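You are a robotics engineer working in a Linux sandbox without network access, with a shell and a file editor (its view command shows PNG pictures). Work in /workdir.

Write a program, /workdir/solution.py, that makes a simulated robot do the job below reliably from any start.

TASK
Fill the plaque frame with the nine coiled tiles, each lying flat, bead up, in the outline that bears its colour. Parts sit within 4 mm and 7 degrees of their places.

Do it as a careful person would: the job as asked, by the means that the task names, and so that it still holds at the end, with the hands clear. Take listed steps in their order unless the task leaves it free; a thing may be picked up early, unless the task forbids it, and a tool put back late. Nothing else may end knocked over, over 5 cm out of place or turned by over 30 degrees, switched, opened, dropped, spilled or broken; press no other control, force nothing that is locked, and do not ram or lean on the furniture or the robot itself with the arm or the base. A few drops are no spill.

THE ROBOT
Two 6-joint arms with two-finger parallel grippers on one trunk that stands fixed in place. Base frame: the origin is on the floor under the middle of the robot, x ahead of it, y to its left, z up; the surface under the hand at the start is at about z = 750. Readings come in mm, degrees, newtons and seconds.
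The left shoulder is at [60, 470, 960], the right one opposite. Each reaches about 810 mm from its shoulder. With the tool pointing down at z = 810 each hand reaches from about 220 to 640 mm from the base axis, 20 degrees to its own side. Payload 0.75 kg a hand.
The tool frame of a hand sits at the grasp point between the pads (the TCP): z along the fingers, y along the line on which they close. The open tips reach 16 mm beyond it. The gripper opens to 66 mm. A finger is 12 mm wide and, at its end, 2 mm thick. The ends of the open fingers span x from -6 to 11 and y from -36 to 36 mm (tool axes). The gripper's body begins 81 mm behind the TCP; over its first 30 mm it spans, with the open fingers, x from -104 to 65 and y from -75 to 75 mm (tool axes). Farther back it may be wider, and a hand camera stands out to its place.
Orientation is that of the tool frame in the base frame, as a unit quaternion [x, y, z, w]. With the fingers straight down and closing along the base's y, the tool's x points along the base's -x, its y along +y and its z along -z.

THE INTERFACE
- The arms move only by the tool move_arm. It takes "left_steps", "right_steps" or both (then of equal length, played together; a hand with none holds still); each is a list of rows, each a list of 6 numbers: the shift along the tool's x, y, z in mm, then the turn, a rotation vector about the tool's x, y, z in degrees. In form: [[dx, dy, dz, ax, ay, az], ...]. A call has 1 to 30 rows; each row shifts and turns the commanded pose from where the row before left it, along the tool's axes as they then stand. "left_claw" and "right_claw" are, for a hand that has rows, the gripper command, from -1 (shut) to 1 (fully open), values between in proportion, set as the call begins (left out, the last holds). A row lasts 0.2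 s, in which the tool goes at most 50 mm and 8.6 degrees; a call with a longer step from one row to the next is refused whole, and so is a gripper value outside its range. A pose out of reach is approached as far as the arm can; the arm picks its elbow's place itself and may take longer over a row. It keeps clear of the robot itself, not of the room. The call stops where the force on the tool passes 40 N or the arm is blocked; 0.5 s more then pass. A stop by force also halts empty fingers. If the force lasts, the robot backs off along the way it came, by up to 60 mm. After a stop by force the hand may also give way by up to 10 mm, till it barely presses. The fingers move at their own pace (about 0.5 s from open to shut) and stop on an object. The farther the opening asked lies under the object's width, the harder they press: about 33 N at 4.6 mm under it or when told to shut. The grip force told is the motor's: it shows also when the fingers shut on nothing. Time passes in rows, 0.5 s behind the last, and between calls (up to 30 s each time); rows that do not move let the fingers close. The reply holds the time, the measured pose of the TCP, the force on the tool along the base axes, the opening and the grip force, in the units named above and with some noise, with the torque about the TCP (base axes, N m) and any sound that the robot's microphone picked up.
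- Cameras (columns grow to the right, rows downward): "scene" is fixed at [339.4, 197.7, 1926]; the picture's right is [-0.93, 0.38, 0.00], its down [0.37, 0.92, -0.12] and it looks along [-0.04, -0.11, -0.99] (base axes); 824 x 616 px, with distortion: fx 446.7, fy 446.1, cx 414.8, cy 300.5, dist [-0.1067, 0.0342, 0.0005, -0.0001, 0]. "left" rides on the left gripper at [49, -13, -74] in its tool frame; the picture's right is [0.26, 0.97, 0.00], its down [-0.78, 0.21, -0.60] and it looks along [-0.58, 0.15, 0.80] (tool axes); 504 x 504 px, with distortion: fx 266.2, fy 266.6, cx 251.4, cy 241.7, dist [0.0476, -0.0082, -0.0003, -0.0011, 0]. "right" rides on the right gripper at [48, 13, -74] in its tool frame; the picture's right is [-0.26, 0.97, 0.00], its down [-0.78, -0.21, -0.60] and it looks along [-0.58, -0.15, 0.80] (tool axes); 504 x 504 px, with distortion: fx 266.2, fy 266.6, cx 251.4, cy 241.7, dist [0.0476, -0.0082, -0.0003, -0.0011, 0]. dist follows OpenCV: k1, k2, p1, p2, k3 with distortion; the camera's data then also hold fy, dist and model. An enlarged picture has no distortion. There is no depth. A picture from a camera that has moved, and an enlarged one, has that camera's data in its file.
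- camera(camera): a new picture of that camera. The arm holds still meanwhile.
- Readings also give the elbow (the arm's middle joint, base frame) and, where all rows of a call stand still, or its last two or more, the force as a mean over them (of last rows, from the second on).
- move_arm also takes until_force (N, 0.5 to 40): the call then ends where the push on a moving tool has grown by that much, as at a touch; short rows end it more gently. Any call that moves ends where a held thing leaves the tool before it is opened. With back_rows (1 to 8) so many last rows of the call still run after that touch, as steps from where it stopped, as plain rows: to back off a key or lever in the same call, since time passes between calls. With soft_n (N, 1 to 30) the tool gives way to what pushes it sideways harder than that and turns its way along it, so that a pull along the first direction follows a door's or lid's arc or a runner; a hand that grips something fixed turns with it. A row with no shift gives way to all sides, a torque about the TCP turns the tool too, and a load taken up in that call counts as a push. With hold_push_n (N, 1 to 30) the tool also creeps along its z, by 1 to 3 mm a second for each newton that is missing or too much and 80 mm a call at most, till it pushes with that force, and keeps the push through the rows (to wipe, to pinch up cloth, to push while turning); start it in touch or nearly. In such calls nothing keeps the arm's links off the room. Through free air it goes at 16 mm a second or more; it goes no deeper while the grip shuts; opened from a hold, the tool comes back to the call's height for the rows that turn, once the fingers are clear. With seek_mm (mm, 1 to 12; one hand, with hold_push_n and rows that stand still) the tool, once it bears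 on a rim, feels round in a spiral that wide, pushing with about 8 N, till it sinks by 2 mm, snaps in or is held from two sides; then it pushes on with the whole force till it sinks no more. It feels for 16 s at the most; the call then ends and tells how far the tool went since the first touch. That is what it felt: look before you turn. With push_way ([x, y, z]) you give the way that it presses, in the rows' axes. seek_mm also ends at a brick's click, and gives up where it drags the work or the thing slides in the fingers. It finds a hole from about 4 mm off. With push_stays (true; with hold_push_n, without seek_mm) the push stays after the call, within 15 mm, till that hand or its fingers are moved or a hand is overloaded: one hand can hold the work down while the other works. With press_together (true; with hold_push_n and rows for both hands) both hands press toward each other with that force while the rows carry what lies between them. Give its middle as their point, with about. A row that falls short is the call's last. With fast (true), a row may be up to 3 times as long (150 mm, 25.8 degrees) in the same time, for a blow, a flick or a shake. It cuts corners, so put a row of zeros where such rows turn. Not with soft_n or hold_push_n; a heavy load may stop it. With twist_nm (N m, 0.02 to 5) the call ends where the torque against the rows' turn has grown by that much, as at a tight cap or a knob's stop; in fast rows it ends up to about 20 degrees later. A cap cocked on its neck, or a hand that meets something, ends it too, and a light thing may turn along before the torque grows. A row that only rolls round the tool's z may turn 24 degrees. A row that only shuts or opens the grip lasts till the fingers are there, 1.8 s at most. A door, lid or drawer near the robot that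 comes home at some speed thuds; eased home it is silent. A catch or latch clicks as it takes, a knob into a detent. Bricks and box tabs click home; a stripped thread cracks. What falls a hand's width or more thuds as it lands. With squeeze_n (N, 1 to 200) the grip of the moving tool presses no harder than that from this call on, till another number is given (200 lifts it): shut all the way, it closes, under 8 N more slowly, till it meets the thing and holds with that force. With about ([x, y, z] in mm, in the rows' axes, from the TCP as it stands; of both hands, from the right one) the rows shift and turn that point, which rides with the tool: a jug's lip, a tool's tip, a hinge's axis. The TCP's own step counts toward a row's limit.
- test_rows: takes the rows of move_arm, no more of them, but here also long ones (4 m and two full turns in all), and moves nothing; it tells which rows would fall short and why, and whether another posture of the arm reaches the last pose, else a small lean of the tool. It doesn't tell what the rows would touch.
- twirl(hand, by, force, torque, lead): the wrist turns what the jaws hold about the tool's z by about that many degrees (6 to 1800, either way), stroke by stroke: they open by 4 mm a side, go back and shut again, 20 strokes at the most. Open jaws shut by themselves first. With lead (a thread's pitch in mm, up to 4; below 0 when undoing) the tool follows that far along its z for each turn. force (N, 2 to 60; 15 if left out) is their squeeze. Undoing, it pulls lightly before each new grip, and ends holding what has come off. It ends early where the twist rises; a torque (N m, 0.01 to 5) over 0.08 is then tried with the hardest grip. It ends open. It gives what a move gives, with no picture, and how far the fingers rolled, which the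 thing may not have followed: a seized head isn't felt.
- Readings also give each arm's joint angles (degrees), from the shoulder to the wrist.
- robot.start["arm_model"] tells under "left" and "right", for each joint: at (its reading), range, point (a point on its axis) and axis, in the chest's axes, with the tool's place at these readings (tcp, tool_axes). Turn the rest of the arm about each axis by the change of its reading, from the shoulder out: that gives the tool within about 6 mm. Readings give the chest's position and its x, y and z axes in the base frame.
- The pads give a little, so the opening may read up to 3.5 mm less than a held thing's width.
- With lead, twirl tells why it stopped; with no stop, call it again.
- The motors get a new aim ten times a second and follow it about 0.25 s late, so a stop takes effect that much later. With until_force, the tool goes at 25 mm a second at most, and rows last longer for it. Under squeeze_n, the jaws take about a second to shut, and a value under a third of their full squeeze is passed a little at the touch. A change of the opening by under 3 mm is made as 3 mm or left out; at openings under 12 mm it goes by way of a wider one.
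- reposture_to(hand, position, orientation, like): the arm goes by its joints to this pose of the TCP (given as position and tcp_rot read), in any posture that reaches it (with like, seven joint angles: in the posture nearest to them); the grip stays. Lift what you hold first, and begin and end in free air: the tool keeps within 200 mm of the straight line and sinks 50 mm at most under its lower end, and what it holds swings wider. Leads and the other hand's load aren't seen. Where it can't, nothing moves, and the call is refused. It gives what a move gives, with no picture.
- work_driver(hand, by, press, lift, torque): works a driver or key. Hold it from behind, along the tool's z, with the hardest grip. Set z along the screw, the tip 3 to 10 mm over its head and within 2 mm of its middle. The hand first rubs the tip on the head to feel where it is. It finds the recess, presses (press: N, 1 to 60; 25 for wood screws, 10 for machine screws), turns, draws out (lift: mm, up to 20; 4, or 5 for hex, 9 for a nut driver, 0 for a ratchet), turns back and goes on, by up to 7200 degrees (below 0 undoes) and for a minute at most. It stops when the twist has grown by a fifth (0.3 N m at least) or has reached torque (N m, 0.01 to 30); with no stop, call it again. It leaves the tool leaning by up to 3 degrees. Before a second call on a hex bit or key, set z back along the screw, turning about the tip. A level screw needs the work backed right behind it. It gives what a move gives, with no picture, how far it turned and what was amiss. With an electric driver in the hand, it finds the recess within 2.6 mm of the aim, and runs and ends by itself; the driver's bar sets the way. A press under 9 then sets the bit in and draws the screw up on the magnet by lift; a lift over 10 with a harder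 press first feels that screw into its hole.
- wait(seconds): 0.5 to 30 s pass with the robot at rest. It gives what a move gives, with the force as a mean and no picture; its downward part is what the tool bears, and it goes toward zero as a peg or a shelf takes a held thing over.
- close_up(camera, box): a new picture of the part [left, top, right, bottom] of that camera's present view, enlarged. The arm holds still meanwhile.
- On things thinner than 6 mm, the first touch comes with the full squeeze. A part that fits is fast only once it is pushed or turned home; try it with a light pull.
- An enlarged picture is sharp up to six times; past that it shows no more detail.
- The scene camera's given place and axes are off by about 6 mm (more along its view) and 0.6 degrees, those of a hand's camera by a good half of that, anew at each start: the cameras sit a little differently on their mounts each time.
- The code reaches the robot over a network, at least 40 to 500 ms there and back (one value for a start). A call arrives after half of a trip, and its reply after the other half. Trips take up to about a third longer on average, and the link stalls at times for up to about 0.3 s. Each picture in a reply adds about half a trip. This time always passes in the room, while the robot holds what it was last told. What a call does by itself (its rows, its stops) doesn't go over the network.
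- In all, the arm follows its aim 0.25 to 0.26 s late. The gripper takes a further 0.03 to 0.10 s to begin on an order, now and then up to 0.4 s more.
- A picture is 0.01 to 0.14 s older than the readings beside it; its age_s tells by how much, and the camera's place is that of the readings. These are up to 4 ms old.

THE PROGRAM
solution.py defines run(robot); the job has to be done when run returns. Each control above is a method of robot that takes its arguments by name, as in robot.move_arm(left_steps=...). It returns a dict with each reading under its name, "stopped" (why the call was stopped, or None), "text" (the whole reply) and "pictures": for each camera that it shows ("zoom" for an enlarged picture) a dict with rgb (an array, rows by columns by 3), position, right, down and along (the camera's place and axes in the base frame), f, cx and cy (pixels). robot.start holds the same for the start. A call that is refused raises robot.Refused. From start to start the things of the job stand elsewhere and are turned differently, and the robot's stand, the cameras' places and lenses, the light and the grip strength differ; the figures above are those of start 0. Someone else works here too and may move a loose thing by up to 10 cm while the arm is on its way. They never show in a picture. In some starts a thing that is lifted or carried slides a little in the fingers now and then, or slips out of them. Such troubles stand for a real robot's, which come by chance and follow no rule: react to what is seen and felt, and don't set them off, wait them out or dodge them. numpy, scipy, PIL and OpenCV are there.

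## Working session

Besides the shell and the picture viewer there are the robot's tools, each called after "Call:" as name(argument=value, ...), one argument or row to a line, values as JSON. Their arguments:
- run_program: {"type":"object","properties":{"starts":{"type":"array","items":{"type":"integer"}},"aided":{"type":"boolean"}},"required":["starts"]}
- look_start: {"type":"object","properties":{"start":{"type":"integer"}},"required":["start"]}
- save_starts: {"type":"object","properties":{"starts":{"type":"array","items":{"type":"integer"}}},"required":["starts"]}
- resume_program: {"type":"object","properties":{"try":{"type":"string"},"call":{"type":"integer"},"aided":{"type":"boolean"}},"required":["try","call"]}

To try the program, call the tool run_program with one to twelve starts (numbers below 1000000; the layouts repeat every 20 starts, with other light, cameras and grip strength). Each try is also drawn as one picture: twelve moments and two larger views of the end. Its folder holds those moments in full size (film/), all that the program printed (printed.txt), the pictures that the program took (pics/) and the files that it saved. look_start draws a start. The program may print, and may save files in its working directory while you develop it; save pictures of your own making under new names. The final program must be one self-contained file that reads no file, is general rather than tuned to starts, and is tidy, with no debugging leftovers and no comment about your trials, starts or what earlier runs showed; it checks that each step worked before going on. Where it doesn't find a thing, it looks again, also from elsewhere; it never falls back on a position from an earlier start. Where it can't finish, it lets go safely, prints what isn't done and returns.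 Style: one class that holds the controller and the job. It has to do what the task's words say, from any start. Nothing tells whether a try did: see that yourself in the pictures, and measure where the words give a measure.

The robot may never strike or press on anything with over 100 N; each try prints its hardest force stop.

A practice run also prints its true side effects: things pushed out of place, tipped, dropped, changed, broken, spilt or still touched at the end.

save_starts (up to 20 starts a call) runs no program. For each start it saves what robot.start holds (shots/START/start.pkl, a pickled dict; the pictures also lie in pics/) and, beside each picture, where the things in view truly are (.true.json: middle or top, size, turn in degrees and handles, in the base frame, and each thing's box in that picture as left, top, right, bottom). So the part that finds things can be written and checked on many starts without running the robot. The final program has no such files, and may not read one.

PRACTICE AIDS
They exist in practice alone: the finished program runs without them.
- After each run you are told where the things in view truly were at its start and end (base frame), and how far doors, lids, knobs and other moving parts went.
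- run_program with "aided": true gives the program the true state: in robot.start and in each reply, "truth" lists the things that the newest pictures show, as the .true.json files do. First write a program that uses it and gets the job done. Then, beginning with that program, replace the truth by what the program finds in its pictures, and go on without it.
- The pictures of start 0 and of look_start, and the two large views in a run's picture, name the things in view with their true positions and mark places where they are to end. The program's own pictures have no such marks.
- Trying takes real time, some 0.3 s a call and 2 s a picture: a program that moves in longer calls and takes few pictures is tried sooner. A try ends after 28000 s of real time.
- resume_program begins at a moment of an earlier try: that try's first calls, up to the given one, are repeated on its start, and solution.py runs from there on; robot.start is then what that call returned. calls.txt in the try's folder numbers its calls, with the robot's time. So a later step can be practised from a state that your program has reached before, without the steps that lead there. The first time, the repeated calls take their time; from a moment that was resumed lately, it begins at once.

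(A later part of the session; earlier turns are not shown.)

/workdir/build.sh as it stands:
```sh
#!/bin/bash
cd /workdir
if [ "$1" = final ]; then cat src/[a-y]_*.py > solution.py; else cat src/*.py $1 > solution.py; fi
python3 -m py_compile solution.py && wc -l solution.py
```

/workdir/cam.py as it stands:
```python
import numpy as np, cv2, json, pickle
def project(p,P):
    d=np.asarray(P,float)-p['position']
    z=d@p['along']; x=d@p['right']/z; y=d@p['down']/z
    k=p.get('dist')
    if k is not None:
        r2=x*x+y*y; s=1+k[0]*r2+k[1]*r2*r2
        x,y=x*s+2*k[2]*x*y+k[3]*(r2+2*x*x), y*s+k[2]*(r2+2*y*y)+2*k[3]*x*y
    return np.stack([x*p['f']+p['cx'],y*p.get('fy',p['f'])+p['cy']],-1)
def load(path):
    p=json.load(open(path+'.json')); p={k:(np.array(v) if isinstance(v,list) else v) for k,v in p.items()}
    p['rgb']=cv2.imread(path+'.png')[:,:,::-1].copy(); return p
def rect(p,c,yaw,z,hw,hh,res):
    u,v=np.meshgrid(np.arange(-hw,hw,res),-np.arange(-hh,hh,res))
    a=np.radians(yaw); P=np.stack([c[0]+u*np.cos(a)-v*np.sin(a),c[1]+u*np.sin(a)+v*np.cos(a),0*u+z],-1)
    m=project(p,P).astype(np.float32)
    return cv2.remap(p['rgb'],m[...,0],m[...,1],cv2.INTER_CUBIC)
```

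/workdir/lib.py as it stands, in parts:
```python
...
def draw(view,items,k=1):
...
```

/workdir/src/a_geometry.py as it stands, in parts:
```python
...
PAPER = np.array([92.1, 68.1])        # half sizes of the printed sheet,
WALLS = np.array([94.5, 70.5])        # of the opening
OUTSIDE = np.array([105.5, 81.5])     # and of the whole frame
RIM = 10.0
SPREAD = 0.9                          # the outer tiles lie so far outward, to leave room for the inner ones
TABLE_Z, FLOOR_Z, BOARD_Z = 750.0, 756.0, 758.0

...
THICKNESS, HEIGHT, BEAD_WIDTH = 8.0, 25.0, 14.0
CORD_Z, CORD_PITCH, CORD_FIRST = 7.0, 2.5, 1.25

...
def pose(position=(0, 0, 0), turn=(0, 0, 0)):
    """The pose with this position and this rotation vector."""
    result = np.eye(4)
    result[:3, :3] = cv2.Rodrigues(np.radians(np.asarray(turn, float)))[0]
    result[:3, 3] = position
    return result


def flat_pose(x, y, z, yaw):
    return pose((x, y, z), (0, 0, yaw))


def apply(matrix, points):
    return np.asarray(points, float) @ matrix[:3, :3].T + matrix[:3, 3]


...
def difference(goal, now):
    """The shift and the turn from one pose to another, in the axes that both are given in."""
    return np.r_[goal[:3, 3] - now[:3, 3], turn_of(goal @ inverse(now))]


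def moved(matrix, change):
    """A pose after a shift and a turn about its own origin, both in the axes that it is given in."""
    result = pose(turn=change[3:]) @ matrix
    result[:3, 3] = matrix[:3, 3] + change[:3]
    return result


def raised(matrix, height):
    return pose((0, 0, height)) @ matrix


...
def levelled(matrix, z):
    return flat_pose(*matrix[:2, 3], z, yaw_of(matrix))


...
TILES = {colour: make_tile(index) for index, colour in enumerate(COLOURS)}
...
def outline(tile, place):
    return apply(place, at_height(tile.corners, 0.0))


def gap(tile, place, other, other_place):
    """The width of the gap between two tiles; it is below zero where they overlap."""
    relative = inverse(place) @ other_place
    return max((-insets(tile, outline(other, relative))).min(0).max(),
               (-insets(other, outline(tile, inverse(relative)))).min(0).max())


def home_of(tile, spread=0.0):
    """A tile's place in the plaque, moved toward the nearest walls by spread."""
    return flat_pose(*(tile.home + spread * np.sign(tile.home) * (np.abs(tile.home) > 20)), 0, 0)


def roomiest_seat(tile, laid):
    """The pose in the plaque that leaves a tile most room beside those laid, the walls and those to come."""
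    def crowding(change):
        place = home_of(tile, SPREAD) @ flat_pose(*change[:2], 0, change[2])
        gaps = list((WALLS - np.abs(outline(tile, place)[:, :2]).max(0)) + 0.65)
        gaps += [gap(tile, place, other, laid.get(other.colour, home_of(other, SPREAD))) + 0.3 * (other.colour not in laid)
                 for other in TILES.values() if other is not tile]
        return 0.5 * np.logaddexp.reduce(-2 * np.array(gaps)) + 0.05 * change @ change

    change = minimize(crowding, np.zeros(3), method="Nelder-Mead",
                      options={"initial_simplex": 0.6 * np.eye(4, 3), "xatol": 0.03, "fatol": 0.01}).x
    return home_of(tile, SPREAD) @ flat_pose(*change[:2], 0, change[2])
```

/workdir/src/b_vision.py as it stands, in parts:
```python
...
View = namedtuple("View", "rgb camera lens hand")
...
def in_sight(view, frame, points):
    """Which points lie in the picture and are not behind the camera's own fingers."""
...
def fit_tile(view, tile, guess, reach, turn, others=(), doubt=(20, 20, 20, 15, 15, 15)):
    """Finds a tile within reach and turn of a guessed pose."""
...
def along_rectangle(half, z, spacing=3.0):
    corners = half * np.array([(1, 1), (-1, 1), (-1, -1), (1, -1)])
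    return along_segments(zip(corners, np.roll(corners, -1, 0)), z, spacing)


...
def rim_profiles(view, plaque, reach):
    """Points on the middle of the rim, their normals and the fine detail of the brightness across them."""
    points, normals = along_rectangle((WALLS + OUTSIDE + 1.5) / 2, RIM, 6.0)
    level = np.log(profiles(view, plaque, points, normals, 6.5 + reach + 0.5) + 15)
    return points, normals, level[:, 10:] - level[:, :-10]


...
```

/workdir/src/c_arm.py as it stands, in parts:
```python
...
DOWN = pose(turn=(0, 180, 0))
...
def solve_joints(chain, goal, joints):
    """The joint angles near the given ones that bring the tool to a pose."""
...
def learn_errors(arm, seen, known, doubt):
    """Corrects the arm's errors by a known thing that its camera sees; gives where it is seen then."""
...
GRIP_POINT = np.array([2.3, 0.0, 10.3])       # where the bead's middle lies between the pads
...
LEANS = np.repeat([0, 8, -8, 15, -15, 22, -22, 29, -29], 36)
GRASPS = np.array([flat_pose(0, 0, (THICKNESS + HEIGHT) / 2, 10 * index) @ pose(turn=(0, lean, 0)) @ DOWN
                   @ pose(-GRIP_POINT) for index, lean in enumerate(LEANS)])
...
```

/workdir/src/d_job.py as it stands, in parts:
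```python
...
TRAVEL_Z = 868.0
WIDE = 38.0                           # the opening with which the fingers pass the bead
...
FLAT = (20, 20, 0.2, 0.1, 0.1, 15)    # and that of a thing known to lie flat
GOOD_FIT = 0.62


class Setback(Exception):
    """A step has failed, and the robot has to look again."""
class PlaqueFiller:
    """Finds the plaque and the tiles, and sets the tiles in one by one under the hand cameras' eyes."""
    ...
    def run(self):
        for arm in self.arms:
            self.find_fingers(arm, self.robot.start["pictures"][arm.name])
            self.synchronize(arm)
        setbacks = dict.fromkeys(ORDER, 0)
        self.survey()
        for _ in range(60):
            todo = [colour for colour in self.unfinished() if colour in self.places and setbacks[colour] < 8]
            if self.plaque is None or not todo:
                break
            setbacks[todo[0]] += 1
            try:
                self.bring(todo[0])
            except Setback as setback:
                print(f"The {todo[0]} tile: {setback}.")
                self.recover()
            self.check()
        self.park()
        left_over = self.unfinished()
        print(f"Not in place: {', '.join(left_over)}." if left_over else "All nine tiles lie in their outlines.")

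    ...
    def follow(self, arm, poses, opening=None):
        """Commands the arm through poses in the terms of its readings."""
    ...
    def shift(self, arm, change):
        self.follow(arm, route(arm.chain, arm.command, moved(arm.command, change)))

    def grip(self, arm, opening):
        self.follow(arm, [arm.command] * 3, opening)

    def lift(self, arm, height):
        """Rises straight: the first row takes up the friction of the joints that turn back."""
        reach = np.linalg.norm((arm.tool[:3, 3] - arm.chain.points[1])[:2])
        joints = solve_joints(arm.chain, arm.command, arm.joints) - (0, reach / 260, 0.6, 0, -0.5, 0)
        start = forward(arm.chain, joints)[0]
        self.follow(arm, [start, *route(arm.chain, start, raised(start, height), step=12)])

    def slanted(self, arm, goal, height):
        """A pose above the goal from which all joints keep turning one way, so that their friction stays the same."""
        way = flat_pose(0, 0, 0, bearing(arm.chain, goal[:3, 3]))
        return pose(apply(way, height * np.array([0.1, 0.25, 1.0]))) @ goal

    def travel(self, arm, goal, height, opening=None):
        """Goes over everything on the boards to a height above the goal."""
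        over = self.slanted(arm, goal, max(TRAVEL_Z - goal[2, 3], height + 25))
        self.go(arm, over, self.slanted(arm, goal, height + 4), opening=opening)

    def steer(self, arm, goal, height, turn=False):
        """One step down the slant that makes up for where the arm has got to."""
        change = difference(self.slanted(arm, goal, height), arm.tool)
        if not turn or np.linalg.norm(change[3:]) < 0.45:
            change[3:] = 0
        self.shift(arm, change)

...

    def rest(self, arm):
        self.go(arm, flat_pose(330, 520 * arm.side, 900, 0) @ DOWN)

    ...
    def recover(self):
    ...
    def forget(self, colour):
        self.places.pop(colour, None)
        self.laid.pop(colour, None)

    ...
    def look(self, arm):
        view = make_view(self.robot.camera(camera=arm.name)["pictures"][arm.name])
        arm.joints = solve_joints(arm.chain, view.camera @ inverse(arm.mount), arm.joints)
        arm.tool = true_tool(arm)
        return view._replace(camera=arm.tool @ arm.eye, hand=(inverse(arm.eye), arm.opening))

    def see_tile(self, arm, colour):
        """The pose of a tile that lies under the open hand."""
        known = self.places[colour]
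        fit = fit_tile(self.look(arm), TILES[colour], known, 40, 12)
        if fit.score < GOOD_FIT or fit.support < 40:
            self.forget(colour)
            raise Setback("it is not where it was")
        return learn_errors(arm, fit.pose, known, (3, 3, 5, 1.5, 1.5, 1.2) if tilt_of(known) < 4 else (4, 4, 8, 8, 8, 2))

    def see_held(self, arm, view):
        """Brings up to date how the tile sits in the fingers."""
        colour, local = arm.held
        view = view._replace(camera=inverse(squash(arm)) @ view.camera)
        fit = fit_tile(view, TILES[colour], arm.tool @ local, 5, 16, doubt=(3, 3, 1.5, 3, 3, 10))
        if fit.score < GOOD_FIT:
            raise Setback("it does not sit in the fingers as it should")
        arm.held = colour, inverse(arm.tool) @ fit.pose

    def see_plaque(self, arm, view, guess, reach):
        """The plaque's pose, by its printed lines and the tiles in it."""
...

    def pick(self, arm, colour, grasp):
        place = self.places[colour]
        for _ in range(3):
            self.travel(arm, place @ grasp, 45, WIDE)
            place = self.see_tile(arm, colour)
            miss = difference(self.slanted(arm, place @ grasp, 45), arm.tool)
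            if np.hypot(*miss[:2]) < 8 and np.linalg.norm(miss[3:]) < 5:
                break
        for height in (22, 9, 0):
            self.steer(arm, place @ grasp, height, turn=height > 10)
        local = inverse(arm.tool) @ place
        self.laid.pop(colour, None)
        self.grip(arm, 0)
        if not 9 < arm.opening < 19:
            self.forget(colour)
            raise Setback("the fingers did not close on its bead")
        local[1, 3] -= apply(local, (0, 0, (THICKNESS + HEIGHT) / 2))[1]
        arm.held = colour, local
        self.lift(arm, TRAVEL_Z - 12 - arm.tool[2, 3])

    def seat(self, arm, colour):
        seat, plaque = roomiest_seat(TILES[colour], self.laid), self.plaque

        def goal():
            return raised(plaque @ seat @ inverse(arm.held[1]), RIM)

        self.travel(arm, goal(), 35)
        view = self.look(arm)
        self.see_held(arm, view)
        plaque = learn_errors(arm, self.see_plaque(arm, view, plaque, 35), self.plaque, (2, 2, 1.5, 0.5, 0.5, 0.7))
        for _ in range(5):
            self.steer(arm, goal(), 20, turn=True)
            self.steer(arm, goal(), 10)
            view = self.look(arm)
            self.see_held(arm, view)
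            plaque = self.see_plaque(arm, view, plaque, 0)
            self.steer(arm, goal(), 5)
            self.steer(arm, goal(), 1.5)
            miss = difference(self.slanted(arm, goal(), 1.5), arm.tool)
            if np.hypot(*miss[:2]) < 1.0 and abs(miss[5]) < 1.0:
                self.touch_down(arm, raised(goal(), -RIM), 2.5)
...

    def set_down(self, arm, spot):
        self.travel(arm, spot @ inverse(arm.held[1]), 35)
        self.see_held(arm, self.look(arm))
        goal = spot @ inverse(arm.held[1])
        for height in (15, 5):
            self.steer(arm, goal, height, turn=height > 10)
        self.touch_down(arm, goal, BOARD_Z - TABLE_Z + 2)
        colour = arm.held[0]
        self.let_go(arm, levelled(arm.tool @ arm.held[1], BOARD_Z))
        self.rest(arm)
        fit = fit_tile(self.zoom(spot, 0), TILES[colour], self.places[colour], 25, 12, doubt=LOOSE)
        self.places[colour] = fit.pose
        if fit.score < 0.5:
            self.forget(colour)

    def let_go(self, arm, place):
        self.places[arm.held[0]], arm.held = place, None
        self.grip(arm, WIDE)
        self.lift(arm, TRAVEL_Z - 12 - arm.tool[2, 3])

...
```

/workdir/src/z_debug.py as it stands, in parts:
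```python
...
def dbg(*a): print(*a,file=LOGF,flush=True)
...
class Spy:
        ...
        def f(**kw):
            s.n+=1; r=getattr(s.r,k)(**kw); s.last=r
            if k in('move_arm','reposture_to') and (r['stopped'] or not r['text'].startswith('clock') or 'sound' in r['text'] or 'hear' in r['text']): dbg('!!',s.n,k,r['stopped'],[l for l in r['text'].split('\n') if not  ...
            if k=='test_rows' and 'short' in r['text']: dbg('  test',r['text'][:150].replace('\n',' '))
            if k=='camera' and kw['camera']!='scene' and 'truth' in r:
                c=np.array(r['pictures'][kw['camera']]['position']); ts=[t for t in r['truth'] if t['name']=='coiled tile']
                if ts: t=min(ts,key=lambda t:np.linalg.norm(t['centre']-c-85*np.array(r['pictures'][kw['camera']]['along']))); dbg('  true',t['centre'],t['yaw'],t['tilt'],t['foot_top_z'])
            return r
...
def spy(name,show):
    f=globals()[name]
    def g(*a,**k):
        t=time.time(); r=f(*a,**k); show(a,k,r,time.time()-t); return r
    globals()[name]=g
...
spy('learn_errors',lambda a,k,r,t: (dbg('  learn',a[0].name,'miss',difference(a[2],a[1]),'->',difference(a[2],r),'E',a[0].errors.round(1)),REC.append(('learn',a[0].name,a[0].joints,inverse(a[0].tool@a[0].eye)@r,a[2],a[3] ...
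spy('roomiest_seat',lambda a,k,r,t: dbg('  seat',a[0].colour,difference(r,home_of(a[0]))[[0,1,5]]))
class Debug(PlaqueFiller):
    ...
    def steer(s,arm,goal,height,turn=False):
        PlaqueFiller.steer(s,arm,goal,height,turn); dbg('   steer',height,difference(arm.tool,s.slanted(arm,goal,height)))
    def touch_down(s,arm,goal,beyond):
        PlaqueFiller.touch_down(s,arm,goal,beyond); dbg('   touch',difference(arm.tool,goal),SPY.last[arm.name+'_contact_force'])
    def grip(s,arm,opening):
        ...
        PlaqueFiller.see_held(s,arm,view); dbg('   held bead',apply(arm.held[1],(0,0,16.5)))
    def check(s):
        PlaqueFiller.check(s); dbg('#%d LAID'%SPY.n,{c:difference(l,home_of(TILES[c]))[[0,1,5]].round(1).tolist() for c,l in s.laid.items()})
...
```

```bash
cd /workdir && cat > t11.py <<'E'
from lib import *
import cam
REC=pickle.load(open('runs/016_start0/rec.pkl','rb'))
recs=[r for r in REC if r[0]=='plaque' and r[1][3] is not None]
fs=['031','034','040','059','062','071','079','085','102','105','113','121','129','135']
ims=[]
for i in (1,2,7,13):
    r=recs[i]; n,camera,lens,hand=r[1]; rgb=cam.load(f'runs/016_start0/pics/{fs[i]}_left')['rgb'].astype(np.float32)
    v=View(rgb,camera,lens,hand); P=r[6][0]; k=2
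    im=cv2.resize(rgb.astype(np.uint8)[:,:,::-1],None,fx=k,fy=k,interpolation=cv2.INTER_CUBIC).copy()
    for half,z,col in ((PAPER,0,(255,0,0)),(np.array([93.5,69.5]),8,(0,255,0)),(OUTSIDE,8,(0,255,255)),(np.array([93.5,69.5]),0,(255,0,255))):
        pts=along_rectangle(half,z,4.)[0]; ok=in_sight(v,P,pts)
        for u in project(v,P,pts[ok]): cv2.circle(im,tuple(np.rint(((u+.5)*k-.5)*16).astype(int)),16,col,-1,cv2.LINE_AA,4)
    ims.append(im[:520])
cv2.imwrite('v/a.png',np.vstack([np.hstack(ims[:2]),np.hstack(ims[2:])]))
E
python3 t11.py
```

```text
(no output)
```

View /workdir/v/a.png

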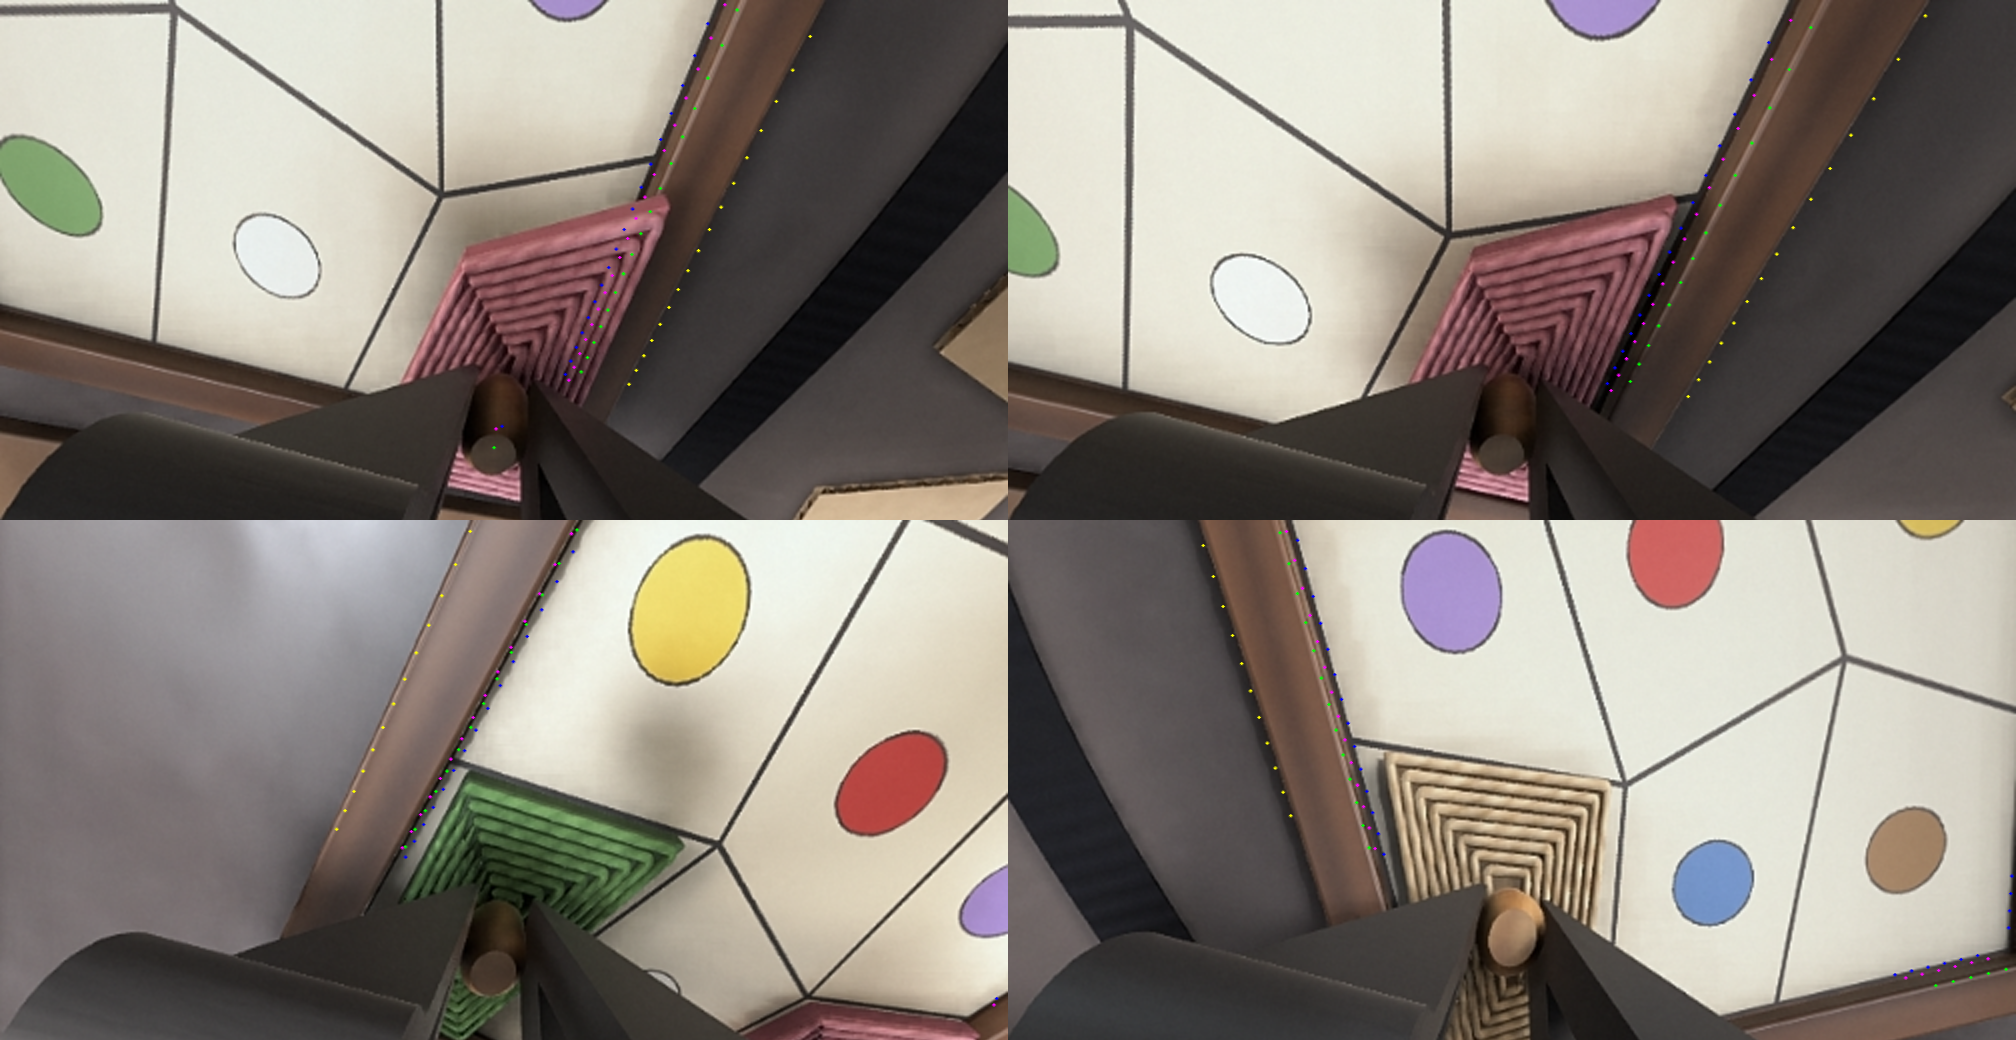

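```bash
cd /workdir && python3 - <<'E'
s=open('src/a_geometry.py').read()
s=s.replace("WALLS = np.array([94.5, 70.5])","WALLS = np.array([93.5, 69.5])").replace("RIM = 10.0","RIM = 8.0").replace("SPREAD = 0.9 ","SPREAD = 0.5 ")
s=s.replace("750.0, 756.0, 758.0","750.0, 758.0, 758.0")
s=s.replace("CORD_Z, CORD_PITCH","BEAD = np.array([0, 0, (THICKNESS + HEIGHT) / 2])\nCORD_Z, CORD_PITCH")
a=s.index('def roomiest_seat')
s=s[:a]+'''def wall_gaps(tile, place):
    return WALLS - np.abs(outline(tile, place)[:, :2]).max(0)


def room(tile, place, laid):
    """The narrowest gap between a tile at a pose in the plaque and the walls or the tiles laid."""
    return min([*wall_gaps(tile, place), *(gap(tile, place, TILES[colour], other) for colour, other in laid.items())])


def roomiest_seat(tile, laid):
    """The pose in the plaque that leaves a tile most room beside those laid, the walls and those to come."""
    def crowding(change):
        place = home_of(tile, SPREAD) @ flat_pose(*change[:2], 0, change[2])
        gaps = list(wall_gaps(tile, place) + 0.7)
        gaps += [gap(tile, place, other, laid.get(other.colour, home_of(other, SPREAD)))
                 for other in TILES.values() if other is not tile]
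        return 0.5 * np.logaddexp.reduce(-2 * np.array(gaps)) + 0.05 * change @ change

    change = minimize(crowding, np.zeros(3), method="Nelder-Mead",
                      options={"initial_simplex": 0.6 * np.eye(4, 3), "xatol": 0.03, "fatol": 0.01}).x
    return home_of(tile, SPREAD) @ flat_pose(*change[:2], 0, change[2])
'''
open('src/a_geometry.py','w').write(s)

s=open('src/b_vision.py').read()
s=s.replace("(WALLS + OUTSIDE + 1.5) / 2","(WALLS + OUTSIDE + 2.5) / 2")
open('src/b_vision.py','w').write(s)
s=open('src/c_arm.py').read()
s=s.replace("flat_pose(0, 0, (THICKNESS + HEIGHT) / 2, 10 * index)","flat_pose(*BEAD, 10 * index)")
open('src/c_arm.py','w').write(s)

s=open('src/d_job.py').read()
a=s.index('    def steer('); b=s.index('    def rest(')
s=s[:a]+'''    def miss(self, arm, goal, height):
        """The shift and the turn that bring a tile in the hand from where it is to a height over its goal."""
        tile = arm.held[1] if arm.held else pose(GRIP_POINT)
        return difference(self.slanted(arm, goal, height) @ tile, arm.tool @ tile)

    def steer(self, arm, goal, height, turn=False):
        """One step down the slant that makes up for where the arm has got to."""
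        change = difference(self.slanted(arm, goal, height), arm.tool)
        if not turn or np.linalg.norm(change[3:]) < 0.45:
            change = self.miss(arm, goal, height) * (1, 1, 1, 0, 0, 0)
        self.shift(arm, change)

    def touch_down(self, arm, goal, beyond):
        """Lowers the held tile until it is borne, and takes the press off it again."""
        change = self.miss(arm, raised(goal, -beyond), 0) * (1, 1, 1, 0, 0, 0)
        self.follow(arm, [moved(arm.command, change * share) for share in (0.3, 0.6, 0.85, 1)])
        self.shift(arm, np.array([0, 0, np.clip(arm.tool[2, 3] - goal[2, 3] + beyond, 0, 12), 0, 0, 0]))

'''+s[b:]
a=s.index('    def see_tile('); b=s.index('    def see_held(')
s=s[:a]+'''    def see_tile(self, arm, colour, guess, reach):
        """The pose of a tile that lies under the open hand."""
        fit = fit_tile(self.look(arm), TILES[colour], guess, reach, 12)
        if fit.score < GOOD_FIT or fit.support < 40:
            self.forget(colour)
            raise Setback("it is not where it was")
        return fit.pose

'''+s[b:]
a=s.index('    def pick('); b=s.index('    def set_down(')
s=s[:a]+'''    def pick(self, arm, colour, grasp):
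        known = place = self.places[colour]
        for _ in range(6):
            self.travel(arm, place @ grasp, 45, WIDE)
            place = learn_errors(arm, self.see_tile(arm, colour, place, 40), known, (3, 3, 5, 4, 4, 1.5))
            miss = self.miss(arm, place @ grasp, 45)
            if np.hypot(*miss[:2]) > 8 or np.linalg.norm(miss[3:]) > 6:
                continue
            self.steer(arm, place @ grasp, 30, turn=True)
            self.steer(arm, place @ grasp, 17)
            place = self.see_tile(arm, colour, place, 6)
            self.steer(arm, place @ grasp, 8)
            self.steer(arm, place @ grasp, 0)
            local = inverse(arm.tool) @ place
            if (np.abs(apply(local, BEAD) - GRIP_POINT) < (2.5, 3.5, 2.5)).all():
                break
            self.lift(arm, 50)
        else:
            raise Setback("the fingers did not get to its bead")
        self.laid.pop(colour, None)
        self.grip(arm, 0)
        if not 9 < arm.opening < 19:
            self.forget(colour)
            raise Setback("the fingers did not close on its bead")
        local[1, 3] -= apply(local, BEAD)[1]
        arm.held = colour, local
        self.lift(arm, TRAVEL_Z - 12 - arm.tool[2, 3])

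    def seat(self, arm, colour):
        tile, plaque = TILES[colour], self.plaque
        seat = roomiest_seat(tile, self.laid)

        def goal():
            return raised(plaque @ seat @ inverse(arm.held[1]), RIM)

        def measure(reach):
            view = self.look(arm)
            self.see_held(arm, view)
            return self.see_plaque(arm, view, plaque, reach)

        self.travel(arm, goal(), 35)
        plaque = learn_errors(arm, measure(35), self.plaque, (2, 2, 1.5, 0.5, 0.5, 0.7))
        for _ in range(8):
            self.steer(arm, goal(), 22, turn=True)
            self.steer(arm, goal(), 11)
            plaque = measure(0)
            self.steer(arm, goal(), 6)
            self.steer(arm, goal(), 1.5)
            miss = self.miss(arm, goal(), 1.5)
            if np.hypot(*miss[:2]) < SLOP and abs(miss[5]) < 1.2:
                self.touch_down(arm, raised(goal(), -RIM), 2.5)
                plaque = measure(0)
                local = inverse(plaque) @ arm.tool @ arm.held[1]
                if outline(tile, local)[:, 2].max() < 4.5:
                    self.let_go(arm, self.plaque @ levelled(local, 0))
                    self.laid[colour] = levelled(local, 0)
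                    return
            self.lift(arm, goal()[2, 3] + 40 - arm.tool[2, 3])
            self.travel(arm, goal(), 35)
        raise Setback("it does not go in")

'''+s[b:]
s=s.replace("GOOD_FIT = 0.62","GOOD_FIT = 0.62\nSLOP = 1.4")
s=s.replace('''                print(f"The {todo[0]} tile: {setback}.")
                self.recover()
            self.check()
''','''                print(f"The {todo[0]} tile: {setback}.")
                self.recover()
            self.check()
''')
open('src/d_job.py','w').write(s)

s=open('src/z_debug.py').read()
s=s.replace("dbg('   steer',height,difference(arm.tool,s.slanted(arm,goal,height)))","dbg('   steer',height,-s.miss(arm,goal,height)); REC.append(('steer',arm.name,height,solve_joints(arm.chain,arm.command,arm.joints),arm.joints,SPY.last['clock'],s.miss(arm,goal,height)))")
s=s.replace("dbg('   touch',difference(arm.tool,goal),","dbg('   touch',-s.miss(arm,goal,0),")
s=s.replace("spy('roomiest_seat',lambda a,k,r,t: dbg('  seat',a[0].colour,difference(r,home_of(a[0]))[[0,1,5]]))","spy('roomiest_seat',lambda a,k,r,t: dbg('  seat',a[0].colour,difference(r,home_of(a[0]))[[0,1,5]],'room %.2f'%room(a[0],r,a[1])))")
s=s.replace("    def check(s):","""    def see_plaque(s,arm,view,guess,reach):
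        P=PlaqueFiller.see_plaque(s,arm,view,guess,reach)
        if arm.held:
            t=TILES[arm.held[0]]; L=inverse(P)@arm.tool@arm.held[1]; z=outline(t,L)[:,2]
            if z.min()<12: dbg('   DOWN',t.colour,difference(L,home_of(t))[[0,1,5]],'z',z.round(1),'room %.2f'%room(t,levelled(L,0),s.laid))
        return P
    def check(s):""")
open('src/z_debug.py','w').write(s)
E
./build.sh
```

```text
1318 solution.py
```

Call:
run_program(
  starts=[0,10],
  aided=true,
)

```text
start 0: the program crashed; ended at 620 s after 378 calls; force stops 0; side effects: wp purple is still touched; picture: runs/017_start0/film.png
truly, at the start (base frame, mm): plaque frame middle [351.0, 87.0, 758.0], turned -93.0 degrees; coiled tile middle [384.0, 549.0, 771.0], turned -123.0 degrees; coiled tile middle [249.0, -325.0, 770.0], turned 18.0 degrees; coiled tile middle [384.0, 263.0, 770.0], turned 76.0 degrees; coiled tile middle [424.0, -155.0, 770.0], turned -164.0 degrees; coiled tile middle [250.0, 484.0, 770.0], turned 160.0 degrees; coiled tile middle [435.0, -292.0, 768.0], turned -141.0 degrees; coiled tile middle [220.0, 258.0, 770.0], turned -153.0 degrees; coiled tile middle [278.0, -207.0, 770.0], turned -138.0 degrees; coiled tile middle [377.0, 384.0, 770.0], turned 91.0 degrees; black ribbon middle [467.0, 101.0, 751.0], its own corners [[447.0, 311.0, 751.0], [447.0, -102.0, 751.0], [517.0, -177.0, 751.0], [488.0, 402.0, 751.0]], 100% lying open; loose twine end middle [523.0, -491.0, 752.0]; fully wound handle middle [535.0, -305.0, 754.0], turned -22.0 degrees; tile board middle [325.0, -208.0, 754.0], turned -90.0 degrees; bare cardboard frame middle [530.0, 75.0, 752.0], turned -95.0 degrees; bare cardboard frame middle [535.0, -55.0, 752.0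], turned -82.0 degrees
truly, at the end (base frame, mm): plaque frame middle [351.0, 87.0, 758.0], turned -93.0 degrees; coiled tile middle [314.0, 149.0, 771.0], turned -93.0 degrees; coiled tile middle [250.0, -324.0, 770.0], turned 18.0 degrees; coiled tile middle [306.0, 31.0, 770.0], turned -94.0 degrees; coiled tile middle [425.0, -154.0, 770.0], turned -164.0 degrees; coiled tile middle [251.0, 484.0, 770.0], turned 160.0 degrees; coiled tile middle [348.0, 29.0, 771.0], turned -93.0 degrees; coiled tile middle [398.0, 142.0, 770.0], turned -93.0 degrees; coiled tile middle [275.0, -198.0, 809.0], turned -140.0 degrees; coiled tile middle [390.0, 26.0, 770.0], turned -93.0 degrees; tile board middle [325.0, -207.0, 754.0], turned -90.0 degrees; tile board middle [327.0, 392.0, 754.0], turned -93.0 degrees; flat glue brush middle [495.0, 620.0, 755.0], turned -92.0 degrees; bare cardboard vase middle [565.0, 470.0, 825.0], turned -90.0 degrees; flat paint brush middle [550.0, 630.0, 755.0], turned -86.0 degrees; fully wound handle middle [535.0, -305.0, 754.0], turned -22.0 degrees
truly, parts that move: loaded glue stick slides from -28 (shut) to 72 (open) mm: 0 at the start, 0 to 0 on the way, 0 at the end; wire stand turns from 105 (shut) to 0 (open) degrees: 0 at the start, 0 to 0 on the way, 0 at the end
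 in the fingers as it should.
The white tile: it does not sit in the fingers as it should.
The purple tile: it does not sit in the fingers as it should.
The purple tile: it does not sit in the fingers as it should.
Traceback (most recent call last):
  File "solution.py", line 831, in run
    self.bring(todo[0])
    ~~~~~~~~~~^^^^^^^^^
  File "solution.py", line 1159, in bring
    self.seat(arm, colour)
    ~~~~~~~~~^^^^^^^^^^^^^
  File "solution.py", line 1215, in seat
    plaque = measure(0)
  File "solution.py", line 1201, in measure
    self.see_held(arm, view)
    ~~~~~~~~~~~~~^^^^^^^^^^^
  File "solution.py", line 1301, in see_held
    PlaqueFiller.see_held(s,arm,view); dbg('   held bead',apply(arm.held[1],(0,0,16.5)))
    ~~~~~~~~~~~~~~~~~~~~~^^^^^^^^^^^^
  File "solution.py", line 1094, in see_held
    raise Setback("it does not sit in the fingers as it should")
<run_path>.Setback: it does not sit in the fingers as it should

During handling of the above exception, another exception occurred:

Traceback (most recent call last):
  File "solution.py", line 1315, in run
    try: MAIN(job)
         ~~~~^^^^^
  File "solution.py", line 1318, in MAIN
    def MAIN(job): job.run()
                   ~~~~~~~^^
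  File "solution.py", line 834, in run
    self.recover()
    ~~~~~~~~~~~~^^
  File "solution.py", line 1311, in recover
    dbg('#%d SETBACK'%SPY.n,traceback.format_exc().strip().split('\n')[-1]); PlaqueFiller.recover(s)
                                                                             ~~~~~~~~~~~~~~~~~~~~^^^
  File "solution.py", line 932, in recover
    self.put_aside(arm)
    ~~~~~~~~~~~~~~^^^^^
  File "solution.py", line 1249, in put_aside
    self.set_down(arm, levelled(self.places[colour], BOARD_Z))
    ~~~~~~~~~~~~~^^^^^^^^^^^^^^^^^^^^^^^^^^^^^^^^^^^^^^^^^^^^^
  File "solution.py", line 1227, in set_down
    self.see_held(arm, self.look(arm))
    ~~~~~~~~~~~~~^^^^^^^^^^^^^^^^^^^^^
  File "solution.py", line 1301, in see_held
    PlaqueFiller.see_held(s,arm,view); dbg('   held bead',apply(arm.held[1],(0,0,16.5)))
    ~~~~~~~~~~~~~~~~~~~~~^^^^^^^^^^^^
  File "solution.py", line 1094, in see_held
    raise Setback("it does not sit in the fingers as it should")
<run_path>.Setback: it does not sit in the fingers as it should

start 10: the program ran to its end; ended at 1127 s after 595 calls; force stops 0; side effects: none; picture: runs/017_start10/film.png
truly, at the start (base frame, mm): plaque frame middle [335.0, 190.0, 758.0], turned -90.0 degrees; coiled tile middle [256.0, 554.0, 770.0], turned -48.0 degrees; coiled tile middle [251.0, -210.0, 770.0], turned -48.0 degrees; coiled tile middle [376.0, 362.0, 770.0], turned 66.0 degrees; coiled tile middle [432.0, 27.0, 768.0], turned -62.0 degrees; coiled tile middle [263.0, 642.0, 770.0], turned 2.0 degrees; coiled tile middle [417.0, -148.0, 770.0], turned -112.0 degrees; coiled tile middle [246.0, 425.0, 770.0], turned 97.0 degrees; coiled tile middle [278.0, -34.0, 770.0], turned -110.0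 degrees; coiled tile middle [406.0, 495.0, 770.0], turned -159.0 degrees; tile board middle [325.0, -108.0, 754.0], turned -90.0 degrees; fully wound handle middle [535.0, -205.0, 754.0], turned -22.0 degrees; loose twine end middle [523.0, -391.0, 752.0]; bare cardboard frame middle [535.0, 45.0, 752.0], turned -82.0 degrees; woven basket middle [680.0, -90.0, 804.0], turned -8.0 degrees; twine rosette middle [615.0, 40.0, 753.0], turned -90.0 degrees
truly, at the end (base frame, mm): plaque frame middle [335.0, 189.0, 758.0], turned -90.0 degrees; coiled tile middle [296.0, 248.0, 770.0], turned -90.0 degrees; coiled tile middle [293.0, 188.0, 770.0], turned -89.0 degrees; coiled tile middle [294.0, 130.0, 770.0], turned -90.0 degrees; coiled tile middle [337.0, 247.0, 770.0], turned -90.0 degrees; coiled tile middle [336.0, 187.0, 770.0], turned -91.0 degrees; coiled tile middle [334.0, 130.0, 770.0], turned -90.0 degrees; coiled tile middle [380.0, 244.0, 770.0], turned -90.0 degrees; coiled tile middle [379.0, 187.0, 771.0], turned -90.0 degrees; coiled tile middle [424.0, 484.0, 770.0], turned -163.0 degrees; lining cloth middle [-128.0, -909.0, 766.0], its own corners [[-289.0, -1029.0, 766.0], [10.0, -1042.0, 767.0], [26.0, -798.0, 766.0], [-272.0, -786.0, 766.0]], 100% lying open; sewing desk lid middle [346.0, -961.0, 759.0], turned to -0.0 degrees (shut 0.0, open 100.0); bead jar middle [50.0, -1130.0, 813.0], turned -90.0 degrees
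truly, parts that move: sewing desk lid turns from 0 (shut) to 100 (open) degrees: -0 at the start, -0 to -0 on the way, -0 at the end; loaded glue stick slides from -28 (shut) to 72 (open) mm: 0 at the start, 0 to 0 on the way, 0 at the end; wire stand turns from 105 (shut) to 0 (open) degrees: 0 at the start, 0 to 0 on the way, 0 at the end; glue gun trigger turns from 0 (shut) to 20 (open) degrees: -0 at the start, -0 to -0 on the way, -0 at the end
The pink tile: it does not sit in the fingers as it should.
The pink tile: it does not sit in the fingers as it should.
The pink tile: it does not sit in the fingers as it should.
The pink tile: it does not sit in the fingers as it should.
The pink tile: it does not sit in the fingers as it should.
The pink tile: it does not sit in the fingers as it should.
The pink tile: it does not sit in the fingers as it should.
The pink tile: it does not sit in the fingers as it should.
The yellow tile: it does not sit in the fingers as it should.
Not in place: pink.
```

```bash
cd /workdir; cat > brief.sh <<'E'
#!/bin/bash
grep -E "PLAN|DOWN|SETBACK|!!|seat |test " $1/debug.txt | sed 's/  */ /g; s/<run_path>.Setback://' | cut -c1-130
grep LAID $1/debug.txt | tail -1; tail -1 $1/debug.txt
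E
chmod +x brief.sh; ./brief.sh runs/017_start0; ./brief.sh runs/017_start10; for s in 0 10; do grep -B3 SETBACK runs/017_start$s/debug.txt | grep -E "fit_tile|true" | sed 's/  */ /g' | cut -c1-140; done
```

```text
#11 PLAN pink left take [368. 381. 781. 7. 3. 107.] put [389. 10. 785. -8. 0. -39.] 
 seat pink [ 0.52 0.53 -0. ] room 0.72
#34 SETBACK  it does not sit in the fingers as it should
#51 PLAN pink left take [370. 380. 781. 7. 2. 105.] put [389. 10. 785. -8. 0. -39.] 
 seat pink [ 0.52 0.53 -0. ] room 0.72
 DOWN pink [0.49 1.16 0.26] z [-0.4 -0.2 0.7 0. ] room -0.04
#76 PLAN green left take [383. 256. 786. -2. 1. 129.] put [298. 17. 785. -0. -0. -11.] 
 seat green [ 0.44 -0.41 0. ] room 0.81
 DOWN green [ 0.25 -0.82 0.42] z [2.7 2.8 2.5 2.4] room 0.28
#107 PLAN beige left take [225. 246. 780. -1. 19. 50.] put [400. 138. 783. -18. 12. 101.] 
 seat beige [-0.48 0.51 -0. ] room 0.74
 DOWN beige [0.38 0.8 0.34] z [0.2 0.2 0.4 0.2] room 0.22
#138 PLAN brown left take [380. 549. 781. -13. 1. 124.] put [ 305. 144. 785. 0. 0. -140.] 
 seat brown [-0.56 -0.39 -0. ] room 0.69
 DOWN brown [-0.89 -0.39 0.43] z [0.4 0.6 0.5 0.2] room 0.13
#171 PLAN white right take [ 426. -301. 782. -5. 3. 125.] put [337. 14. 784. 2. -8. 136.] 
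 seat white [ 0.55 -0.17 -0. ] room 0.70
 DOWN white [-3.04 0.98 1.14] z [-1.3 0.2 -0.2 -1.4] room 0.72
#199 PLAN green left take [293. 19. 785. -0. 0. -32.] put [297. 17. 785. -0. 0. -31.] 
 seat green [ 0.42 -0.49 0. ] room 0.75
 DOWN green [0.08 1.07 0.66] z [1.1 1.8 2.2 1.5] room 0.39
#225 PLAN white left take [ 340. 19. 785. 0. -0. -124.] put [ 338. 16. 785. 0. 0. -125.] 
 seat white [0.57 0.57 0.13] room 0.61
#240 SETBACK  it does not sit in the fingers as it should
#259 PLAN white left take [ 340. 18. 784. 0. -1. -123.] put [ 338. 16. 785. 0. 0. -125.] 
 seat white [ 0.6 0.52 -0.01] room 0.65
 DOWN white [-0.5 0.79 -0.16] z [-0.8 -0.5 -1.2 -1.4] room 1.17
#292 PLAN purple right take [ 272. -217. 784. 1. -21. -48.] put [389. 73. 785. 16. -15. -12.] 
 seat purple [0.3 0.69 0.32] room 0.44
 DOWN purple [-2.67 1.7 1.29] z [6.4 4.3 5.2 6.5] room -2.40
#328 SETBACK  it does not sit in the fingers as it should
#346 PLAN purple right take [ 275. -215. 784. 5. -20. -38.] put [390. 73. 785. 18. -12. -2.] 
 seat purple [-0.33 0.81 0.15] room 0.38
#372 SETBACK  it does not sit in the fingers as it should
#345 LAID {'pink': [0.5, 0.9, 0.1], 'beige': [-0.9, 0.7, 0.1], 'brown': [-1.0, -0.2, -0.0], 'green': [-0.3, 0.6, -0.2], 'white': [-0.4, 1.3, 0.7]}
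time 612.256329536438
#11 PLAN pink left take [395. 487. 782. -6. -9. 149.] put [377. 121. 784. 5. -6. -92.] 
 seat pink [ 0.52 0.53 -0. ] room 0.72
#27 SETBACK  it does not sit in the fingers as it should
#44 PLAN pink left take [396. 488. 783. -7. -8. 147.] put [377. 121. 784. 5. -6. -92.] 
 seat pink [ 0.52 0.53 -0. ] room 0.72
#59 SETBACK  it does not sit in the fingers as it should
#76 PLAN pink left take [398. 488. 783. -7. -8. 147.] put [377. 121. 784. 5. -6. -92.] 
 seat pink [ 0.52 0.53 -0. ] room 0.72
 DOWN pink [ 1.41 2.56 -0.4 ] z [8.6 7.8 8.3 9.1] room -1.60
#108 SETBACK  it does not sit in the fingers as it should
#125 PLAN pink left take [399. 486. 783. -7. -8. 147.] put [377. 121. 784. 5. -6. -92.] 
 seat pink [ 0.52 0.53 -0. ] room 0.72
#140 SETBACK  it does not sit in the fingers as it should
#157 PLAN pink left take [401. 486. 783. -7. -8. 146.] put [377. 121. 784. 5. -6. -92.] 
 seat pink [ 0.52 0.53 -0. ] room 0.72
#169 SETBACK  it does not sit in the fingers as it should
#186 PLAN pink left take [404. 484. 783. -7. -8. 145.] put [377. 121. 784. 5. -6. -92.] 
 seat pink [ 0.52 0.53 -0. ] room 0.72
 DOWN pink [ 1.69 2.62 -0.33] z [8.6 8. 8.6 9.1] room -1.60
#213 SETBACK  it does not sit in the fingers as it should
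#230 PLAN pink left take [408. 482. 783. -7. -8. 146.] put [377. 121. 784. 5. -6. -92.] 
 seat pink [ 0.52 0.53 -0. ] room 0.72
#245 SETBACK  it does not sit in the fingers as it should
#262 PLAN pink left take [408. 480. 783. -7. -8. 145.] put [377. 121. 784. 5. -6. -92.] 
 seat pink [ 0.52 0.53 -0. ] room 0.72
#289 SETBACK  it does not sit in the fingers as it should
#306 PLAN green left take [376. 360. 783. 2. 1. 115.] put [289. 124. 785. -0. -0. -3.] 
 seat green [ 0.44 -0.41 0. ] room 0.81
 DOWN green [ 0.67 0.5 -0.51] z [2.2 2.8 2.5 1.6] room 0.47
#332 PLAN beige left take [241. 415. 781. 11. 8. -35.] put [377. 250. 784. -13. -8. 155.] 
 seat beige [-0.48 0.51 -0. ] room 0.74
 DOWN beige [1.62 0.79 0.71] z [0.9 1.4 0.8 0.4] room -0.01
#358 PLAN brown left take [249. 549. 784. 5. 5. -71.] put [290. 247. 784. 8. 0. -46.] 
 seat brown [-0.56 -0.39 -0. ] room 0.69
 DOWN brown [-0.08 0.61 -0.43] z [0.7 1.1 1.1 0.4] room 0.98
#385 PLAN white right take [ 411. -154. 785. 14. -26. -14.] put [330. 123. 785. 22. -19. -15.] 
 seat white [ 0.6 0.75 -0.13] room 0.62
 DOWN white [-0.23 1.52 -0.21] z [-0.1 -0.7 0.6 1.1] room 1.23
#412 PLAN purple left take [277. -34. 783. -1. -2. 137.] put [377. 189. 785. 0. 0. 132.] 
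 seat purple [0.95 0.29 0.21] room 0.49
 DOWN purple [ 2.25 -0.77 1.34] z [-0.1 -1. -0.9 -0.5] room 0.38
#437 PLAN yellow right take [ 251. -218. 786. -0. -0. -51.] put [273. 2. 785. 0. -0. -16.] relay
#459 PLAN yellow left take [275. 2. 786. -0. 0. 66.] put [285. 182. 785. -0. -0. -38.] 
 seat yellow [ 0.27 -0.53 -0. ] room 0.72
#478 SETBACK  it does not sit in the fingers as it should
#496 PLAN yellow left take [277. -2. 786. -0. 0. 27.] put [284. 182. 785. -0. 0. -78.] 
 seat yellow [ 0.53 -0.48 -0. ] room 0.77
 DOWN yellow [ 1.57 1.04 -0.83] z [2.3 2.6 2. 1.9] room 0.33
#520 PLAN blue left take [429. 27. 785. -1. -13. 38.] put [332. 249. 785. -14. -17. -1.] 
 seat blue [-0.49 1.11 -0.01] room 0.76
 DOWN blue [ 1.28 2.87 -0.34] z [-0.5 1.5 0.3 -1.3] room -1.31
#544 PLAN red left take [ 257. 635. 784. 1. 0. -128.] put [ 333. 186. 785. -0. 0. -134.] 
 seat red [ 0.73 -0.15 0.68] room 0.04
 DOWN red [ 5.53 -0.24 -0.51] z [2. 2.6 4.3 3.7] room -4.54
#570 PLAN purple left take [375. 179. 784. 6. -5. -86.] put [375. 184. 784. 6. -5. -87.] 
 seat purple [ 1.08 0.13 -0.01] room 0.48
 DOWN purple [2.64 1.73 0.91] z [-0.4 -0.1 0.2 0.2] room -0.83
#593 LAID {'green': [0.9, 0.3, 0.4], 'beige': [1.9, 0.7, -0.0], 'brown': [-0.4, 0.4, 0.1], 'white': [0.8, -0.8, 0.4], 'yellow': [2.0, 0.0, 0.6], 'blue': [0.8, 1.5, 0.3], 'red': [1.5, -0.4, -0.8], 'purple': [1.8, 0.7, 0.0]}
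time 1118.3996496200562
 true [391.0, 28.0, 771.0] -94.0 1 [758.0, 784.0]
 #34 fit_tile pink score 0.48 sup 70 [390.95 17.39 758.43 -0.92 -2.4 -93.98] moved [-0.17 5.75 0.82 -0.58 -1.77 -0.78]
 true [350.0, 29.0, 789.0] -92.0 1 [776.0, 802.0]
 #240 fit_tile white score 0.61 sup 67 [346.44 14.65 775.27 1.26 0.54 -93.38] moved [ 2.07 -0.69 -0.6 0.96 0.77 -0.17]
 true [396.0, 85.0, 771.0] -91.0 0 [758.0, 783.0]
 #328 fit_tile purple score 0.57 sup 65 [391.34 72.4 758.6 -0.55 -0.89 -91.14] moved [-1.32 -3.55 -0.34 -0.16 -1.02 0.88]
 true [395.0, 85.0, 771.0] -93.0 0 [758.0, 783.0]
 #372 fit_tile purple score 0.51 sup 69 [386.98 74.97 757.72 0.54 -0.42 -93.39] moved [-4.15 -1.47 -0.66 0.24 -0.83 -0.87]
 true [380.0, 129.0, 789.0] -91.0 1 [776.0, 802.0]
 #27 fit_tile pink score 0.58 sup 63 [382.64 124.94 776.68 -0.03 -0.02 -89.98] moved [ 0.04 2.75 0.17 -0.11 -0.05 -0.11]
 true [381.0, 132.0, 788.0] -91.0 1 [775.0, 802.0]
 #59 fit_tile pink score 0.59 sup 63 [383.75 127.75 775.99 0.45 0.61 -90.11] moved [ 0.02 2.72 0.12 -0.17 -0.01 -0.19]
 true [381.0, 130.0, 788.0] -91.0 1 [775.0, 801.0]
 #108 fit_tile pink score 0.58 sup 64 [383.84 126.39 776.13 0.35 -0.03 -89.82] moved [ 0.03 2.68 0.09 -0.2 -0.02 -0.11]
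 true [379.0, 131.0, 788.0] -91.0 1 [775.0, 801.0]
 #140 fit_tile pink score 0.56 sup 64 [384.2 125.36 775.59 0.23 -0.22 -89.87] moved [ 0.07 2.74 0.35 0. -0.18 0.02]
 true [386.0, 135.0, 816.0] -90.0 1 [803.0, 830.0]
 #169 fit_tile pink score 0.62 sup 60 [391.13 127.19 803.44 0.7 0.4 -89.24] moved [1.46 0.61 0.33 0.28 0.04 0.53]
 true [382.0, 130.0, 788.0] -90.0 1 [775.0, 802.0]
 #213 fit_tile pink score 0.60 sup 58 [387.23 122.63 776.74 0.45 0.04 -89.55] moved [ 2.52 -1.5 0.28 0.47 0.1 -0.26]
 true [381.0, 129.0, 789.0] -91.0 1 [776.0, 802.0]
 #245 fit_tile pink score 0.60 sup 62 [383.51 125.2 776.64 -0.15 0.3 -89.66] moved [ 0.01 2.74 0.13 -0.15 -0.03 -0.07]
 true [380.0, 128.0, 778.0] -92.0 3 [764.0, 793.0]
 #289 fit_tile pink score 0.58 sup 72 [383.1 124.42 767.16 -0.52 -0.58 -90.83] moved [-0.18 2.97 0.01 -0.33 -0.16 -0.96]
 true [293.0, 190.0, 770.0] -89.0 0 [758.0, 783.0]
 #478 fit_tile yellow score 0.53 sup 73 [284.52 189.99 758.34 -0.74 -1. -88.23] moved [-1.99 6.78 0.81 -0.46 -0.79 1.13]
```

```bash
cd /workdir && cat > ds.py <<'E'
from lib import *
import cam,re
def looks(run):
    """(n, view, colour, guess, held?, old fit, plaque record or None)"""
    REC=pickle.load(open(f'runs/{run}/rec.pkl','rb'))
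    fs=sorted([f for f in glob.glob(f'runs/{run}/pics/*.png') if re.search('_(left|right)',f) and '/000_' not in f],key=lambda f:int(f.split('/')[-1].split('_')[0]))
    ns=sorted({r[1][0] for r in REC if r[0] in('tile','held','plaque') and r[1][3] is not None})
    assert len(ns)==len(fs),(len(ns),len(fs))
    F=dict(zip(ns,fs))
    for r in REC:
        if r[0] in('tile','held','plaque') and r[1][3] is not None:
            n,camera,lens,hand=r[1]; yield n,View(cam.load(F[n][:-4])['rgb'].astype(np.float32),camera,lens,hand),r
E
cat > t12.py <<'E'
from ds import *
ims=[]
for run,ns in (('017_start0',(34,240,328,372)),('017_start10',(27,169,289,478))):
    for n,v,r in looks(run):
        if n in ns and r[0]=='tile': ims.append(draw(v,[(TILES[r[2]],r[3])],2)[90:570,250:750])
cv2.imwrite('v/a.png',np.vstack([np.hstack(ims[:4]),np.hstack(ims[4:])]))
E
python3 t12.py
```

```text
(no output)
```

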